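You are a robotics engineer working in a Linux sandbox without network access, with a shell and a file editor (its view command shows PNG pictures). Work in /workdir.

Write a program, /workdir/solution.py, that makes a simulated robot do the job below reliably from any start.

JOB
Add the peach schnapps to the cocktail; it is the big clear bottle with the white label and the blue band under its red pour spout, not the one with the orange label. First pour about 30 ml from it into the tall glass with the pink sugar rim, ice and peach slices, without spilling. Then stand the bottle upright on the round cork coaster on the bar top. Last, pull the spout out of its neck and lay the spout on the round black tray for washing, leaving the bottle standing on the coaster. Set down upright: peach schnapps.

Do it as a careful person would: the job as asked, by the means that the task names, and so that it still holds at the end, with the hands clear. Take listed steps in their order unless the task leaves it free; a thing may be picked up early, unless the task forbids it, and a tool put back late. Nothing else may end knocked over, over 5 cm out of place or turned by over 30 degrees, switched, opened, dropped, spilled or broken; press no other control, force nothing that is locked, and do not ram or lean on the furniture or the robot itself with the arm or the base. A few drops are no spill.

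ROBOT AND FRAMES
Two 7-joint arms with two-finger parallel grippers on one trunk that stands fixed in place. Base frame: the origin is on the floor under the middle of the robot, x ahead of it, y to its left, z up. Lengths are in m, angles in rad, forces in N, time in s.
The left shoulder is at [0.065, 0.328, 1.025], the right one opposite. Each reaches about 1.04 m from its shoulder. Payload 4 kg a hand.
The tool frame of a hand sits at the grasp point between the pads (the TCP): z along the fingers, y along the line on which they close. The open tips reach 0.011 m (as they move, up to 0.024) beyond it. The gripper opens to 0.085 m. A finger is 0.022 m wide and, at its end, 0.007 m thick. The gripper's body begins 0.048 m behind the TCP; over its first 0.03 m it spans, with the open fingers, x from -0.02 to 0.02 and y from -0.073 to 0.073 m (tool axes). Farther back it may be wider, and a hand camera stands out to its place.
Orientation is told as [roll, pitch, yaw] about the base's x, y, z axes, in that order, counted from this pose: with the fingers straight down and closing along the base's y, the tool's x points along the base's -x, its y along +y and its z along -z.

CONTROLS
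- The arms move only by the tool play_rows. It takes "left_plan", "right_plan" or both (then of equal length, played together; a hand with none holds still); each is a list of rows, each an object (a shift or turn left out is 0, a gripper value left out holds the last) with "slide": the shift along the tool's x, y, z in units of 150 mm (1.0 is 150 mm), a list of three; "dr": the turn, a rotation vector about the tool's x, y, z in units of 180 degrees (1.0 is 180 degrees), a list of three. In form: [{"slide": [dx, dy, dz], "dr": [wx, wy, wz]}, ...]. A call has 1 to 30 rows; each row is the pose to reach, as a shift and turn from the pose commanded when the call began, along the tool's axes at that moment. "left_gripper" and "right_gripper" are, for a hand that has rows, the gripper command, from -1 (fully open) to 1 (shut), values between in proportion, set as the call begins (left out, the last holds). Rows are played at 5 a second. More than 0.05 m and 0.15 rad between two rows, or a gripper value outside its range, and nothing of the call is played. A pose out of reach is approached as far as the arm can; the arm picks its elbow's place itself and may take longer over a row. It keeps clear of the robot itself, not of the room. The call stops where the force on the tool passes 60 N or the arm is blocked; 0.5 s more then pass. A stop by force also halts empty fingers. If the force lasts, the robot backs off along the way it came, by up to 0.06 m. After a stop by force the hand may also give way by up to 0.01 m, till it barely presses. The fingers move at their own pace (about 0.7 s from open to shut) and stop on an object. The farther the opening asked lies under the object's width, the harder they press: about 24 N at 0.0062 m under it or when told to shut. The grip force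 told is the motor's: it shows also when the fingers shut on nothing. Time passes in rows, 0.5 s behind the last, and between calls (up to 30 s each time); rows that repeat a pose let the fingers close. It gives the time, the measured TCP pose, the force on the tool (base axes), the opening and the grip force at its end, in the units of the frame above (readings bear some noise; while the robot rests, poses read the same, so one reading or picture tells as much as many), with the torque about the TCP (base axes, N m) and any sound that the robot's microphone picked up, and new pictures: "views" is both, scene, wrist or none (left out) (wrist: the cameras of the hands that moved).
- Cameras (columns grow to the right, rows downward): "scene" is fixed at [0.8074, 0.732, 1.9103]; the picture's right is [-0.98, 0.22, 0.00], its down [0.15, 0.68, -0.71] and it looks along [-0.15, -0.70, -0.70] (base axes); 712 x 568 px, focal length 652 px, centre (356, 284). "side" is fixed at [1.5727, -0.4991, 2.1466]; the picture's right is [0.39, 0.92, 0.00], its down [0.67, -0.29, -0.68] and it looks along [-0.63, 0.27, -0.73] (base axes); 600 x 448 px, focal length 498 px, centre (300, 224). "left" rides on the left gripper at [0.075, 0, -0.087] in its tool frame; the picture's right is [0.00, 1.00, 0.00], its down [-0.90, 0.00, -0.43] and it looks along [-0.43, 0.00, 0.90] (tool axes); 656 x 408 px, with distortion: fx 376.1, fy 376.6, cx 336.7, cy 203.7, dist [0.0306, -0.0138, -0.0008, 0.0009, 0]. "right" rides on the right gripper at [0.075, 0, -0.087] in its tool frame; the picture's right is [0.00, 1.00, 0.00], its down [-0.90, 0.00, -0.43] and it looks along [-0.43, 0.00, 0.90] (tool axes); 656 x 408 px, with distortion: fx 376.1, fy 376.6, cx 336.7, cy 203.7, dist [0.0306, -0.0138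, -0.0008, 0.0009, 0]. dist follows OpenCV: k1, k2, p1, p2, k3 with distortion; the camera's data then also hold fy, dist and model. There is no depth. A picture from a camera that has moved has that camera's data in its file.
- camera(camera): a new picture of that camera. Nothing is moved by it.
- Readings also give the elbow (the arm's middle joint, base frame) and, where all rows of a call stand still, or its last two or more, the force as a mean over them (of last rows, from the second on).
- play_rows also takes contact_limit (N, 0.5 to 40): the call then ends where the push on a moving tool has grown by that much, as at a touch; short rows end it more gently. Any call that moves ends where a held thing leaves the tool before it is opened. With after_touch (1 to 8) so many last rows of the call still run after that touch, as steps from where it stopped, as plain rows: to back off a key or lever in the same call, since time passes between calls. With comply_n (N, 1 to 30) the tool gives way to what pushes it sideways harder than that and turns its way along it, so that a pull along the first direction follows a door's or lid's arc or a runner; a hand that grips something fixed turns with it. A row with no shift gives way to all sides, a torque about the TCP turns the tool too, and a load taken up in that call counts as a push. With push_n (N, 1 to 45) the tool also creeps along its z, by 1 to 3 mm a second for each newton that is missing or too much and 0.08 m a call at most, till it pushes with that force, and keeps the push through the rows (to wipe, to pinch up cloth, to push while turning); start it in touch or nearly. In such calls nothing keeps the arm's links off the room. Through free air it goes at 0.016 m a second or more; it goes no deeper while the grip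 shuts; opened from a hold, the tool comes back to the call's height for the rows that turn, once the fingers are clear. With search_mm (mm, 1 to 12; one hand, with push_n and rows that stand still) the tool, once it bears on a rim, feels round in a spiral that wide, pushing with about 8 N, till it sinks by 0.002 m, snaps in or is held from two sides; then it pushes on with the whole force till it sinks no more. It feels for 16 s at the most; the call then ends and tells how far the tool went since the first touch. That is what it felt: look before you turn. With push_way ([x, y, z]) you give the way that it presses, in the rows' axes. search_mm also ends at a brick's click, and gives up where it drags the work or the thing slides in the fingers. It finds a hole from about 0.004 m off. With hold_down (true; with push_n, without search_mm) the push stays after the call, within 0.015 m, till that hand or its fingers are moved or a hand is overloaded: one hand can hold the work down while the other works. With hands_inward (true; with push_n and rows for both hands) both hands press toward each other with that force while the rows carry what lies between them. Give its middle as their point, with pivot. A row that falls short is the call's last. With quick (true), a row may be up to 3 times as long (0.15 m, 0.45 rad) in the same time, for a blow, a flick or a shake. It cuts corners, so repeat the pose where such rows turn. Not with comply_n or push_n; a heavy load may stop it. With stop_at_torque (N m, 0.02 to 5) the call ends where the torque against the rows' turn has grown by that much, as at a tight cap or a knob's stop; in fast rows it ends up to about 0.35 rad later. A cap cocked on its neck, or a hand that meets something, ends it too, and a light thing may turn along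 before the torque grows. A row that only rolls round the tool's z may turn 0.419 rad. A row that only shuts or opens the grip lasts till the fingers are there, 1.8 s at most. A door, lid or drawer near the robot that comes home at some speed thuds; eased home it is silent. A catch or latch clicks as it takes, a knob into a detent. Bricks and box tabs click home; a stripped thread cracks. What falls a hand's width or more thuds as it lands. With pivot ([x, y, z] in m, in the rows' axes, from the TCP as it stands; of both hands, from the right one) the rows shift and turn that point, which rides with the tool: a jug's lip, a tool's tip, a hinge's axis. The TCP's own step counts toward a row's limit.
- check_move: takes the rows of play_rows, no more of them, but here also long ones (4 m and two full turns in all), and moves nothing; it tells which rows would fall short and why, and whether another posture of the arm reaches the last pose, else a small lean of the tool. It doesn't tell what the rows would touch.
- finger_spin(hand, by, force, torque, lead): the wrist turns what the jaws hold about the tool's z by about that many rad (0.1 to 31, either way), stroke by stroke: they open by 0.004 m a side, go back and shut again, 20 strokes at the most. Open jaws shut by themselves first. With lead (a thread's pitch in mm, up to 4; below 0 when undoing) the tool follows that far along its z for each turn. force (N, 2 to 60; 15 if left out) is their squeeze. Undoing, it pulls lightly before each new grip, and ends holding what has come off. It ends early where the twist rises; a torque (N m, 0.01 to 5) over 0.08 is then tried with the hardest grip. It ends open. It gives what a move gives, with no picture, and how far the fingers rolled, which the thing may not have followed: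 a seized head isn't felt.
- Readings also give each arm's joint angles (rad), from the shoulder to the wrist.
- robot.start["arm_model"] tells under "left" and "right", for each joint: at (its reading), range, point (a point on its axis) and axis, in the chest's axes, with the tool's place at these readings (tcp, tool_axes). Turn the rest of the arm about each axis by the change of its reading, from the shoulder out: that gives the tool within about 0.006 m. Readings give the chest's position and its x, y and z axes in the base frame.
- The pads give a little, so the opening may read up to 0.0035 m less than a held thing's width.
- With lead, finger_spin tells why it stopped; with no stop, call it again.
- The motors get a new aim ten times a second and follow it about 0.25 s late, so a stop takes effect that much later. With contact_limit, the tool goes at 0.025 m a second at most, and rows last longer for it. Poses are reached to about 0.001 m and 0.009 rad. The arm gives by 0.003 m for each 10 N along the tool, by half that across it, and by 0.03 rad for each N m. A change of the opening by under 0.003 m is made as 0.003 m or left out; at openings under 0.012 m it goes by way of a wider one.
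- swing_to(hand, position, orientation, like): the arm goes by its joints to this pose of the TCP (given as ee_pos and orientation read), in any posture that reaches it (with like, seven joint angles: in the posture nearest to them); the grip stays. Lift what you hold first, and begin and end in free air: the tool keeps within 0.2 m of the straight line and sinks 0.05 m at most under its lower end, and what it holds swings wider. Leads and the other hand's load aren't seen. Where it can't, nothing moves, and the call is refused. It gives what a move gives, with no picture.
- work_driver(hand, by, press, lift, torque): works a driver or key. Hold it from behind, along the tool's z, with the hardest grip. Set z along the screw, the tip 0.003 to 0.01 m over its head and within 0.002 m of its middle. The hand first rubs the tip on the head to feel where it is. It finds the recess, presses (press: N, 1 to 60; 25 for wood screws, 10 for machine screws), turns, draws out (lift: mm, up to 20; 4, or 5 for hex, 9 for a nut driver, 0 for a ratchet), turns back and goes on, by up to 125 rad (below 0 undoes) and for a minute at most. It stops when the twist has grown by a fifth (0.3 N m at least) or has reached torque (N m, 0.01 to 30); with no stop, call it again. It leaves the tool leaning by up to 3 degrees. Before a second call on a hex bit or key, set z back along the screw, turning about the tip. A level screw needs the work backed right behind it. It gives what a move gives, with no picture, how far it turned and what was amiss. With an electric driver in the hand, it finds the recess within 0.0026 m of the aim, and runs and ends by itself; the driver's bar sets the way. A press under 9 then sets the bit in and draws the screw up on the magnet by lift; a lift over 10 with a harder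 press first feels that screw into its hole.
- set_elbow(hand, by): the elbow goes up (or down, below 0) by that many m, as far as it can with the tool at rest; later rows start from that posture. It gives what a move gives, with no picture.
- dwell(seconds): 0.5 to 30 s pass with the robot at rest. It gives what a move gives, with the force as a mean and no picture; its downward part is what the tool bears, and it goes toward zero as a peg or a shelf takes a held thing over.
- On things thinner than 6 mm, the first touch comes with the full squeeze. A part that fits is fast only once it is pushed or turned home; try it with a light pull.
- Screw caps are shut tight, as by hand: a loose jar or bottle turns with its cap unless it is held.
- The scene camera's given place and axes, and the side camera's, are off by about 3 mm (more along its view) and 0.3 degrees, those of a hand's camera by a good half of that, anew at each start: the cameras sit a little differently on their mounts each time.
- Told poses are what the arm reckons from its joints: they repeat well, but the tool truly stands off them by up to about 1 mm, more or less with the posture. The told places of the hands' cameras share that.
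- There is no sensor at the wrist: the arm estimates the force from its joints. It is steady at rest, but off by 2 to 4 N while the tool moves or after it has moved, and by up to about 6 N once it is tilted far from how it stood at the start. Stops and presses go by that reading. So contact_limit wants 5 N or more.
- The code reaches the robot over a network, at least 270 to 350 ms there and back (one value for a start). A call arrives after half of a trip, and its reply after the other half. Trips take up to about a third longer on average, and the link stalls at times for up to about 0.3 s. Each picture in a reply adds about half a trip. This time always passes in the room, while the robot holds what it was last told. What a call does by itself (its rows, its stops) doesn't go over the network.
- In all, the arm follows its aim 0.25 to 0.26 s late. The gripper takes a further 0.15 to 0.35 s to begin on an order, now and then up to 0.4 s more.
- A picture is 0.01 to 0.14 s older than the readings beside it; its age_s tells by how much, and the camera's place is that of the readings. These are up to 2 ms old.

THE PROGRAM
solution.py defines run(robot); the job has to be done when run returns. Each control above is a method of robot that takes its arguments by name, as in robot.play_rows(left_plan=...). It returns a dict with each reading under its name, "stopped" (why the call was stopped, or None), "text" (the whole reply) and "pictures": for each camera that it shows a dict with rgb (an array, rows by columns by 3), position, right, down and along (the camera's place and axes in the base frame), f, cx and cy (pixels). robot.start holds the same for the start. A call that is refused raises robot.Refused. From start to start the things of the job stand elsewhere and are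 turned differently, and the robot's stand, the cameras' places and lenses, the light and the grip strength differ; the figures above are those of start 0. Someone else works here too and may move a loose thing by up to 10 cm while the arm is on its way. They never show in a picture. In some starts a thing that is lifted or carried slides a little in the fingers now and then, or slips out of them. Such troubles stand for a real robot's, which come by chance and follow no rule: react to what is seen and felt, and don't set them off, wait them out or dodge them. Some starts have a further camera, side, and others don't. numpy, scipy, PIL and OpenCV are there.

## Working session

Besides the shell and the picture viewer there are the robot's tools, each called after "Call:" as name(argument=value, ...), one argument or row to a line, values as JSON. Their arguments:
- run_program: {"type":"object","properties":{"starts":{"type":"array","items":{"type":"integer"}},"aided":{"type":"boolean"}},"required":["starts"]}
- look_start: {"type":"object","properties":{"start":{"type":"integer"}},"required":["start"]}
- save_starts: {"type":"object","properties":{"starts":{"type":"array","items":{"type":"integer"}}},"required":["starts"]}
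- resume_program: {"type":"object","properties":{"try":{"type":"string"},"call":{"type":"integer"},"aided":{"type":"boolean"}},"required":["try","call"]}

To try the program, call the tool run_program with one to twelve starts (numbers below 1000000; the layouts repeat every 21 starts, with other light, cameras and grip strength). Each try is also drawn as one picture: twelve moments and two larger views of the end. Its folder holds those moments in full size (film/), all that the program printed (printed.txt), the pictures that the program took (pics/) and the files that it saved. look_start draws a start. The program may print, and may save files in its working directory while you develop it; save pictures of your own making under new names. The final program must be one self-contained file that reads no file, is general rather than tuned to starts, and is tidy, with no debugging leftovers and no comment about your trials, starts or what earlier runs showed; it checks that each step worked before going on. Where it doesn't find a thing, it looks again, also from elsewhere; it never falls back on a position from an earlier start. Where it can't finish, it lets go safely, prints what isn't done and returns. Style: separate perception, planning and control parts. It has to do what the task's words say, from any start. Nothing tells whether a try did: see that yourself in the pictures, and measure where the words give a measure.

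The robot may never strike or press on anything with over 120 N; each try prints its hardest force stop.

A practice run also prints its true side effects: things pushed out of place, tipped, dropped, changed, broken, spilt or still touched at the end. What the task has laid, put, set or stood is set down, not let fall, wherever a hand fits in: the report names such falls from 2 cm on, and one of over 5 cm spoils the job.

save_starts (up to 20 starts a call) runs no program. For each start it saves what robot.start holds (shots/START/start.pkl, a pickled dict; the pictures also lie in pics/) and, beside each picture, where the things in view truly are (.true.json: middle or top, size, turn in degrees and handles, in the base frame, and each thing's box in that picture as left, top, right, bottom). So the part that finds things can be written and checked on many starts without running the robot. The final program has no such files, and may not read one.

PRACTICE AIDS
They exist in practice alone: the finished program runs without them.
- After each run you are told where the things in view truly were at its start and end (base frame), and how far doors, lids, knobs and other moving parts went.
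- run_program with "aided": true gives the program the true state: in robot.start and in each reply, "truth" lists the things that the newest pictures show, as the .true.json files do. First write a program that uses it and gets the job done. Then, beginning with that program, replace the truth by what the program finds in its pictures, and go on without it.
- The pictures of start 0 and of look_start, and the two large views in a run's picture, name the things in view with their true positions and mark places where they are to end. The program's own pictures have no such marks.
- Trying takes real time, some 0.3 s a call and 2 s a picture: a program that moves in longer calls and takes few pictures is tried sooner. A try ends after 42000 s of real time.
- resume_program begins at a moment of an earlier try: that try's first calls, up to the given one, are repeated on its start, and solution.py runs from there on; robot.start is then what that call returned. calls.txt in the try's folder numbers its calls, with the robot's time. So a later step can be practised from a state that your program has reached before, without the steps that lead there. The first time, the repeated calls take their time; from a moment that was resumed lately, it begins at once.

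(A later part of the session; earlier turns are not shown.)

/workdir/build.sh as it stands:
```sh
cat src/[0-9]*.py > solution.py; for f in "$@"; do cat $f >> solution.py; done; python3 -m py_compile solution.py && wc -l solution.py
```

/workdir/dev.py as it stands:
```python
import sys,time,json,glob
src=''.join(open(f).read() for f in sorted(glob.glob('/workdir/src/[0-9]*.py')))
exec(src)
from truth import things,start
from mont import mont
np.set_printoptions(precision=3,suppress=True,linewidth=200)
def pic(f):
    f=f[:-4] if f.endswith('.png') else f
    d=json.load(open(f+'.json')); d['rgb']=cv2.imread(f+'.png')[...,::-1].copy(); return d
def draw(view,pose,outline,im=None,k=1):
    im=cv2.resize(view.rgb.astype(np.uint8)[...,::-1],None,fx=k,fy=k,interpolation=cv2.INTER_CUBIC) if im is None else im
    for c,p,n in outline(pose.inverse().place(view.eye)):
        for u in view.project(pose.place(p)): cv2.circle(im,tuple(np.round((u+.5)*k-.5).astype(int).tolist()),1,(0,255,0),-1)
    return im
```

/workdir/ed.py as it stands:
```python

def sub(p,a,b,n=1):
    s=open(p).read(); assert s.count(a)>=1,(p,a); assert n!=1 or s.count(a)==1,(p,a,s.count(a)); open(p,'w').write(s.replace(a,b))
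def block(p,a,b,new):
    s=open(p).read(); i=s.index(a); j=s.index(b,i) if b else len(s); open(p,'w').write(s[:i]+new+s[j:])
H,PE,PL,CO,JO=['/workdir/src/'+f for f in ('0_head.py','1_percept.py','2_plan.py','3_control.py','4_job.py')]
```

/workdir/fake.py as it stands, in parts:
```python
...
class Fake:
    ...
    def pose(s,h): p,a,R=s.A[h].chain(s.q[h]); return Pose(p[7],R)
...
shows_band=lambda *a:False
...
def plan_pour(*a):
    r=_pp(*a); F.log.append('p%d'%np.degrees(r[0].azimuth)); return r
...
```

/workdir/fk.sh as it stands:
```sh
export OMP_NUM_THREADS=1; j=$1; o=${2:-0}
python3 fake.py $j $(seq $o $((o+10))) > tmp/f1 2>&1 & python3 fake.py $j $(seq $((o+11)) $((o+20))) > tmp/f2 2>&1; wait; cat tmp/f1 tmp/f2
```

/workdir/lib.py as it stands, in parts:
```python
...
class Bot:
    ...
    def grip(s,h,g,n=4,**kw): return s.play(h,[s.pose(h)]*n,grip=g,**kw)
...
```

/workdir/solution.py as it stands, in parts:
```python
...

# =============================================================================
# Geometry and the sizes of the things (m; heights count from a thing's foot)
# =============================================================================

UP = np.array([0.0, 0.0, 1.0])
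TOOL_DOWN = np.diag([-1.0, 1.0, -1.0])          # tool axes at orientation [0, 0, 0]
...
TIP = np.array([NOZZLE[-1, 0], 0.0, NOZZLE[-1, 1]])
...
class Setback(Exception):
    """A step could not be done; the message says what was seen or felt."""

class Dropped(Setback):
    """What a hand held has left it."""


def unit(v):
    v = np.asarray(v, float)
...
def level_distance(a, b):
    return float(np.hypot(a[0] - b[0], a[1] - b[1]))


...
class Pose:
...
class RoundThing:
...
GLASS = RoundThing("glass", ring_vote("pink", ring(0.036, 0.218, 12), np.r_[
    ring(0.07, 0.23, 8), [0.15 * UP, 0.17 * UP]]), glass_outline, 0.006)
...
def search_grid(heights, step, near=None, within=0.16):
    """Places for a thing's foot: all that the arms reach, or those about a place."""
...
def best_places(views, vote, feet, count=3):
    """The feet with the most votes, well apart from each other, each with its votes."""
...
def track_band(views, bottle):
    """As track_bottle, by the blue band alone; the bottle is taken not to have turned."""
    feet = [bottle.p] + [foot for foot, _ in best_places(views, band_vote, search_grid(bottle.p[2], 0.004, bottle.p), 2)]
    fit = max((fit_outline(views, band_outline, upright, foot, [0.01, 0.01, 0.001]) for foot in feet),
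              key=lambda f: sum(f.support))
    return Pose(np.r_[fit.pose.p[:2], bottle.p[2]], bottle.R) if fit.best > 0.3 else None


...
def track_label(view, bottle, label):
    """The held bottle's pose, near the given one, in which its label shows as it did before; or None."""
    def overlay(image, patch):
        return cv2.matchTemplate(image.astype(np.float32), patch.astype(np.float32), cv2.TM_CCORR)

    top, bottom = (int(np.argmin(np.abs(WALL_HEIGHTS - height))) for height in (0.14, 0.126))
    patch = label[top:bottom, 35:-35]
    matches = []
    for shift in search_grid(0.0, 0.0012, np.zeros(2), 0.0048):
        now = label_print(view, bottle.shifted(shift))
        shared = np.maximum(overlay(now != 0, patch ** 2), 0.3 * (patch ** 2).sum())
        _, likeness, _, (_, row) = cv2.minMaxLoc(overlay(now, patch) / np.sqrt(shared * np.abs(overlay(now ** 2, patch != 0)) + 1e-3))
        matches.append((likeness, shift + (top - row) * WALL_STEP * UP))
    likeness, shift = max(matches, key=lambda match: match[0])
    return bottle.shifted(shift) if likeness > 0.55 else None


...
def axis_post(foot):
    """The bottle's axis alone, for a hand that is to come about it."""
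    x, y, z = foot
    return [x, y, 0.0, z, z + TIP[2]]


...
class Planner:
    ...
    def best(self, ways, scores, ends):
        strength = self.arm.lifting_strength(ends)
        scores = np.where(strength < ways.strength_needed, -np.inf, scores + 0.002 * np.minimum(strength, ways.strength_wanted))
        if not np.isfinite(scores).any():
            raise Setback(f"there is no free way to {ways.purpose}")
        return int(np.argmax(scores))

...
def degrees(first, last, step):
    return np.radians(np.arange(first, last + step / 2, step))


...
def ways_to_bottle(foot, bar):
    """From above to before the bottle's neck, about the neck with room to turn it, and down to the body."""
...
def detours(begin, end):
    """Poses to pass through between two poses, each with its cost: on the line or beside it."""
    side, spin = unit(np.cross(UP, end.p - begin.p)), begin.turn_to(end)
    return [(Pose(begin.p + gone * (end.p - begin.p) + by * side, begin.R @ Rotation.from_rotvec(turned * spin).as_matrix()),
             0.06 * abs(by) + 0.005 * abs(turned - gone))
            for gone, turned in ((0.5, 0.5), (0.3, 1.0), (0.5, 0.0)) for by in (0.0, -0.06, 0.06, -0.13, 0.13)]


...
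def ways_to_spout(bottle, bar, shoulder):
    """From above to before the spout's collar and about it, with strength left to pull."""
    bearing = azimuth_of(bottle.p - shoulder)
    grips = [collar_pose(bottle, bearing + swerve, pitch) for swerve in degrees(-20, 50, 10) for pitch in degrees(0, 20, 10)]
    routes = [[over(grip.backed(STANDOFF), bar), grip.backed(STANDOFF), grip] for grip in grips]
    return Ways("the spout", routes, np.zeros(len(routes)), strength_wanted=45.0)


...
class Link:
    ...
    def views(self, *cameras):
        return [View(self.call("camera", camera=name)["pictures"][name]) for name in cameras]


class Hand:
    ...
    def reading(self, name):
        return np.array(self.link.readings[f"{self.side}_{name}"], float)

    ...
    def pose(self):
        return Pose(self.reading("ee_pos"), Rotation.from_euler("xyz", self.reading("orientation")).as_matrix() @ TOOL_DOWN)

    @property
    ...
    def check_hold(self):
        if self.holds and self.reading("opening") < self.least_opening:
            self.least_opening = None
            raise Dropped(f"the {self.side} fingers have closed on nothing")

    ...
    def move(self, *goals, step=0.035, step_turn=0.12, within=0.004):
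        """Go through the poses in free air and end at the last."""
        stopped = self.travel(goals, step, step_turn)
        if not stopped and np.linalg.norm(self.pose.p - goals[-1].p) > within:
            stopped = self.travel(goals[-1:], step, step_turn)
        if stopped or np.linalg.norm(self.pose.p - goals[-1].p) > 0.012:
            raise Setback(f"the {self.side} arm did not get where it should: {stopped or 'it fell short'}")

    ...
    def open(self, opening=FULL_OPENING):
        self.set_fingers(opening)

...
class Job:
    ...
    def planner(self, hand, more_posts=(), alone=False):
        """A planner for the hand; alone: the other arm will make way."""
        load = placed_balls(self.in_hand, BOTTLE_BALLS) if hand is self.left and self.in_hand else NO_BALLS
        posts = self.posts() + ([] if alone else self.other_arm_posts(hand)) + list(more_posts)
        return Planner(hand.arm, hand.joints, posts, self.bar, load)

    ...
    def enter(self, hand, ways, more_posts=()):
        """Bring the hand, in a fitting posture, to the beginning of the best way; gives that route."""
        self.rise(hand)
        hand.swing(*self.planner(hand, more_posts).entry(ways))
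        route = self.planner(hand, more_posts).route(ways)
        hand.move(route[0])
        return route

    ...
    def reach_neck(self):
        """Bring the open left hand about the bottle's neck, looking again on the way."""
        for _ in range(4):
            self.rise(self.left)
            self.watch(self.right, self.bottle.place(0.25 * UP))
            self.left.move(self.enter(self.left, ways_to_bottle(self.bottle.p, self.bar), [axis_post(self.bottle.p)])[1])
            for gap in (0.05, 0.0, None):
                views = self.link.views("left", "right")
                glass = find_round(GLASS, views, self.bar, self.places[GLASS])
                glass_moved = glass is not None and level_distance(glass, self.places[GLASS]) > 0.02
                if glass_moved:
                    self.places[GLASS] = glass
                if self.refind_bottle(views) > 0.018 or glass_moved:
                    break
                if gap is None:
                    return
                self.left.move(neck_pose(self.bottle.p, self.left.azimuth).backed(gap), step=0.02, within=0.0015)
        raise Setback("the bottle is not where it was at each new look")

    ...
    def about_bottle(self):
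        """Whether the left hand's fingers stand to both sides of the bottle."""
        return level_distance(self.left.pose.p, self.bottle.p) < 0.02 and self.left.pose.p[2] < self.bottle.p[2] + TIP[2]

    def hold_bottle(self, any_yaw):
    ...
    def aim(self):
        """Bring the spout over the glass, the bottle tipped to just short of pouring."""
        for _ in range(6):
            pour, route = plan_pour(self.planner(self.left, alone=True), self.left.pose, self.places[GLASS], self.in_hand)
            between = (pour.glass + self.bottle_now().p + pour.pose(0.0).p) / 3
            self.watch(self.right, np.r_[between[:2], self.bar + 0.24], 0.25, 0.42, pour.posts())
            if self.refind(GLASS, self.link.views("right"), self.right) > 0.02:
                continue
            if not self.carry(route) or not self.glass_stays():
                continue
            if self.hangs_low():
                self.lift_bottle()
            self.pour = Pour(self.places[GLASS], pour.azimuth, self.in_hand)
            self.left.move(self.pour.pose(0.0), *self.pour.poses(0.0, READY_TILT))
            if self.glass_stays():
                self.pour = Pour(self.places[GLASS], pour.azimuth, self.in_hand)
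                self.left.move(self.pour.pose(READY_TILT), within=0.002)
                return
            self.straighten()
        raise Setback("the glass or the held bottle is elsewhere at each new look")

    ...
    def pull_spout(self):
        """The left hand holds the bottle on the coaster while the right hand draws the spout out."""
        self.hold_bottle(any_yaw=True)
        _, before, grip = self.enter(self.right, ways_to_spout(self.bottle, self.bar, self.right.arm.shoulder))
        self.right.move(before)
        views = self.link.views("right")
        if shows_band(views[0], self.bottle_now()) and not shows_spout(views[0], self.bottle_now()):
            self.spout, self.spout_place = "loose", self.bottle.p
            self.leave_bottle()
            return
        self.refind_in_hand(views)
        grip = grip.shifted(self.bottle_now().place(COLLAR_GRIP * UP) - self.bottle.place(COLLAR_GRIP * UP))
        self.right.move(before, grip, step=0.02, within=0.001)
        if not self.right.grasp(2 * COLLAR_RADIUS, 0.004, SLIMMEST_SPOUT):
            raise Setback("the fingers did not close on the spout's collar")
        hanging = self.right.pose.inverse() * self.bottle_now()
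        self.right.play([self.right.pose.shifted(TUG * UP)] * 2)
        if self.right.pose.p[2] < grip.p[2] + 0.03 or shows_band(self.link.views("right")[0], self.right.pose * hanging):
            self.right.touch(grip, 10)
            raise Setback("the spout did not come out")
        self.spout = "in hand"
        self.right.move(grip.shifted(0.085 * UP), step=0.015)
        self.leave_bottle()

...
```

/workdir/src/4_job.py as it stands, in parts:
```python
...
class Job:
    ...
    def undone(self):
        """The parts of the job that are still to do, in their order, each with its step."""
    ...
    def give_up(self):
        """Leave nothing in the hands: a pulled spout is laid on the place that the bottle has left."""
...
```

```bash
cd /workdir && python3 - <<'E'
from ed import *
sub(H,'''class Dropped(Setback):
    """What a hand held has left it."""


''','')
sub(CO,'raise Dropped(','raise Setback(')
sub(PE,'''    feet = [bottle.p] + [foot for foot, _ in best_places(views, band_vote, search_grid(bottle.p[2], 0.004, bottle.p), 2)]
''','''    places = best_places(views, band_vote, search_grid(bottle.p[2], 0.004, bottle.p), 2)
    feet = [bottle.p] + [foot for foot, _ in places]
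''')
sub(PE,'''        _, likeness, _, (_, row) = cv2.minMaxLoc(overlay(now, patch) / np.sqrt(shared * np.abs(overlay(now ** 2, patch != 0)) + 1e-3))
''','''        norm = np.sqrt(shared * np.abs(overlay(now ** 2, patch != 0)) + 1e-3)
        _, likeness, _, (_, row) = cv2.minMaxLoc(overlay(now, patch) / norm)
''')
sub(PL,'''        scores = np.where(strength < ways.strength_needed, -np.inf, scores + 0.002 * np.minimum(strength, ways.strength_wanted))
''','''        scores = scores + 0.002 * np.minimum(strength, ways.strength_wanted)
        scores = np.where(strength < ways.strength_needed, -np.inf, scores)
''')
sub(PL,'''    return [(Pose(begin.p + gone * (end.p - begin.p) + by * side, begin.R @ Rotation.from_rotvec(turned * spin).as_matrix()),
''','''    return [(Pose(begin.p + gone * (end.p - begin.p) + by * side,
                  begin.R @ Rotation.from_rotvec(turned * spin).as_matrix()),
''')
sub(PL,'''bearing + swerve, pitch) for swerve in degrees(-20, 50, 10) for pitch in degrees(0, 20, 10)]
''','''bearing + swerve, pitch)
             for swerve in degrees(-20, 50, 10) for pitch in degrees(0, 20, 10)]
''')
sub(CO,'''        return Pose(self.reading("ee_pos"), Rotation.from_euler("xyz", self.reading("orientation")).as_matrix() @ TOOL_DOWN)
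''','''        turned = Rotation.from_euler("xyz", self.reading("orientation")).as_matrix()
        return Pose(self.reading("ee_pos"), turned @ TOOL_DOWN)
''')
sub(JO,'''            self.left.move(self.enter(self.left, ways_to_bottle(self.bottle.p, self.bar), [axis_post(self.bottle.p)])[1])
''','''            route = self.enter(self.left, ways_to_bottle(self.bottle.p, self.bar), [axis_post(self.bottle.p)])
            self.left.move(route[1])
''')
sub(JO,'''        return level_distance(self.left.pose.p, self.bottle.p) < 0.02 and self.left.pose.p[2] < self.bottle.p[2] + TIP[2]
''','''        tcp = self.left.pose.p
        return level_distance(tcp, self.bottle.p) < 0.02 and tcp[2] < self.bottle.p[2] + TIP[2]
''')
sub(JO,'''            pour, route = plan_pour(self.planner(self.left, alone=True), self.left.pose, self.places[GLASS], self.in_hand)
''','''            planner = self.planner(self.left, alone=True)
            pour, route = plan_pour(planner, self.left.pose, self.places[GLASS], self.in_hand)
''')
sub(JO,'''        if self.right.pose.p[2] < grip.p[2] + 0.03 or shows_band(self.link.views("right")[0], self.right.pose * hanging):
''','''        stuck = self.right.pose.p[2] < grip.p[2] + 0.03
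        if stuck or shows_band(self.link.views("right")[0], self.right.pose * hanging):
''')
sub(PE,'''# =============================================================================
# Perception''','''
# =============================================================================
# Perception''')
sub(PL,'''
# =============================================================================
# Planning''','''

# =============================================================================
# Planning''')
E
bash build.sh; awk 'length>120{print FILENAME": "FNR": "length}' src/*.py; grep -n -B4 "^# =====" solution.py | grep -c '^[0-9]*-$'; python3 - <<'E'
import re
s=open('/workdir/solution.py').read()
for m in re.finditer(r'(\n+)# =====+\n# (\w+)',s): print(len(m.group(1))-1,m.group(2))
print(re.findall(r'(?i)trial|earlier run|start \d|debug|open\(.*[\'"]w|pickle|truth',s))
E
sed -n 84,110p fake.py
```

```text
1713 solution.py
10
1 Geometry
3 Perception
2 Planning
2 Control
2 The
[]
_print=print
def play(n,jit):
    global F
    F=Fake(n%21,jit,n); job=Job(F); _n[0]=0
    try:
        F.stage='surv'; job.survey()
        while job.undone():
            step=job.undone()[0][1]; F.stage=step.__name__[:4]; step()
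        F.stage='revi'; job.review()
    except Setback as e: return f'FAIL {F.stage} {e}'
    return 'ok'
if __name__=='__main__':
  jit=int(sys.argv[1])
  for n in (map(int,sys.argv[2:]) if sys.argv[2:] else range(21)):
    t0=time.time(); res=play(n,jit)
    print(n,res,' '.join(F.log),{k:v for k,v in F.worst.items() if v[0]<(.012 if k[:4]=='ease' else .025)},'T%d cpu%d'%(F.t,time.time()-t0),flush=True)
```

```bash
cd /workdir && python3 - <<'E'
from ed import *
s=open(PE).read(); open(PE,'w').write(s[1:])
s=open('fake.py').read()
open('fake2.py','w').write(s.replace("            step=job.undone()[0][1]; F.stage=step.__name__[:4]; step()","            step=job.undone()[0][1]; F.stage=step.__name__[:4]\n            if F.stage=='lay_': job.give_up(); return 'ok gave up'\n            step()"))
E
bash build.sh; bash fk.sh 0 0 | grep -c " ok "; bash fk.sh 1 21 | grep -v "^By the" | grep -v " ok " | cut -c1-150; sed 's/fake.py/fake2.py/g' fk.sh > fk2.sh; bash fk2.sh 0 0 | grep -v "^By the" | cut -c1-140
```

```text
1712 solution.py
21
0 ok gave up n-99 b-64 p-55 b-60 F51 pitch68 {'arm': (0.024, 'lay_'), 'elbl': (-0.006, 'pour')} T177 cpu2
1 ok gave up n-94 n-94 b-59 p-55 b-69 F61 pitch67 {'arm': (0.024, 'lay_'), 'elbl': (0.019, 'pour')} T182 cpu2
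2 ok gave up b-15 p-45 b-49 F44 pitch68 {'arm': (0.013, 'lay_')} T165 cpu2
3 ok gave up n-84 b-69 p-55 b-70 F59 pitch68 {'GV': (0.021, 'pour')} T172 cpu2
4 ok gave up n-99 b-39 p-55 b-70 F52 pitch68 {} T175 cpu2
5 ok gave up n-64 b-39 p-65 b-70 F48 pitch67 {'GV': (0.022, 'pour')} T165 cpu2
6 ok gave up n-26 b-65 p-55 b-59 F50 pitch68 {} T175 cpu2
7 ok gave up n-69 b-49 p-55 b-70 F54 pitch68 {} T169 cpu2
8 ok gave up b-39 p-55 b-70 F56 pitch68 {} T160 cpu2
9 ok gave up n-74 n-74 b-54 p-55 b-9 F57 pitch68 {} T178 cpu2
10 ok gave up n-99 b-39 p-45 b-69 F60 pitch68 {} T168 cpu2
11 ok gave up n-98 b-54 p-55 b-70 F53 pitch68 {} T176 cpu2
12 ok gave up b-30 p-45 b-90 F53 pitch68 {} T166 cpu2
13 ok gave up n24 n24 b-5 p-55 b-90 F60 pitch67 {'GV': (0.022, 'pour')} T179 cpu2
14 ok gave up b-39 p-45 b-80 F61 pitch68 {} T159 cpu2
15 ok gave up b-64 p-55 b-59 F38 pitch68 {'arm': (0.022, 'lay_')} T165 cpu2
16 ok gave up b-64 p-55 b-59 F52 pitch68 {'arm': (0.021, 'lay_')} T158 cpu2
17 ok gave up n-89 b-39 p-55 b-90 F59 pitch68 {'GV': (0.02, 'pour')} T171 cpu2
18 ok gave up b4 p-55 b-69 F60 pitch68 {'arm': (0.022, 'lay_')} T158 cpu2
19 ok gave up n-64 n-69 b-54 p-75 b-69 F53 pitch60 {'GV': (0.02, 'pour')} T183 cpu2
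20 ok gave up n-8 b-40 p-14 b9 F29 pitch68 {'arm': (0.018, 'lay_')} T177 cpu2
```

```bash
cd /workdir && cat > m_giveup.py <<'E'

def _no(self): raise Setback("forced for a test")
Job.lay_spout = _no
MOST_SETBACKS = 1
E
bash build.sh dev_tail.py m_giveup.py
```

```text
1762 solution.py
```

Call:
run_program(
  starts=[65],
)

```text
start 65: the program ran to its end; ended at 175 s after 82 calls; force stops 0; side effects: none; picture: runs/031_start65/film.png
truly, at the start (base frame, m): peach schnapps bottle middle [0.507, -0.093, 1.091], turned 80.0 degrees; sugar-rimmed glass middle [0.744, 0.038, 1.058], turned 90.0 degrees; coaster middle [0.617, 0.168, 0.948], turned -1.0 degrees; round tray middle [1.033, 0.016, 0.957], turned -93.0 degrees; pour spout middle [0.507, -0.093, 1.252], turned 80.0 degrees; peach vodka bottle middle [0.76, -0.318, 1.088], turned 114.0 degrees; pour spout middle [0.76, -0.318, 1.246], turned 114.0 degrees; ice cube middle [0.772, 0.462, 0.995], turned 94.0 degrees
truly, at the end (base frame, m): peach schnapps bottle middle [0.615, 0.163, 1.097], turned 60.0 degrees; sugar-rimmed glass middle [0.744, 0.038, 1.058], turned 90.0 degrees; coaster middle [0.616, 0.166, 0.948], turned 0.0 degrees; round tray middle [1.033, 0.016, 0.957], turned -93.0 degrees; ice cube middle [0.737, 0.051, 1.166], turned 97.0 degrees
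truly, parts that move: scored flap turns from 0 (shut) to 80 (open) degrees: 0 at the start, 0 to 0 on the way, 0 at the end; ring pull turns from 0 (shut) to 85 (open) degrees: -0 at the start, -0 to -0 on the way, -0 at the end
By the level, which is a rough check, 31 ml have left the bottle.
Setback: forced for a test.
Not done: laying the spout on the tray.
```

```bash
cd /workdir && bash build.sh && tail -22 solution.py && cp solution.py final_v032.py && rm -rf src_v032 && cp -r src src_v032 && ls runs | sed 's/.*start//' | sort -n | uniq | tr '\n' ' '
```

```text
1712 solution.py
    try:
        action()
    except Setback as setback:
        print(f"Setback: {setback}.")
        return False
    return True


def run(robot):
    job = Job(robot)
    if not attempt(job.survey):
        print("Not done: any of the job.")
        return
    for _ in range(MOST_SETBACKS):
        if attempt(job.work):
            break
        attempt(job.recover)
    if job.undone():
        attempt(job.give_up)
        print("Not done: " + "; ".join(name for name, _ in job.undone()) + ".")
    else:
        print("Done: the schnapps is poured, the bottle stands on the coaster, the spout lies on the tray.")
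0 1 2 3 4 5 6 7 8 9 10 11 14 15 16 19 20 42 43 44 45 46 47 48 49 50 51 52 53 54 55 56 57 58 59 60 61 62 63 64 65 66 67 68 69 70 71 72 75 76 78 80 81 82 83 97 104 125 146 167 188 209 230 251 
```

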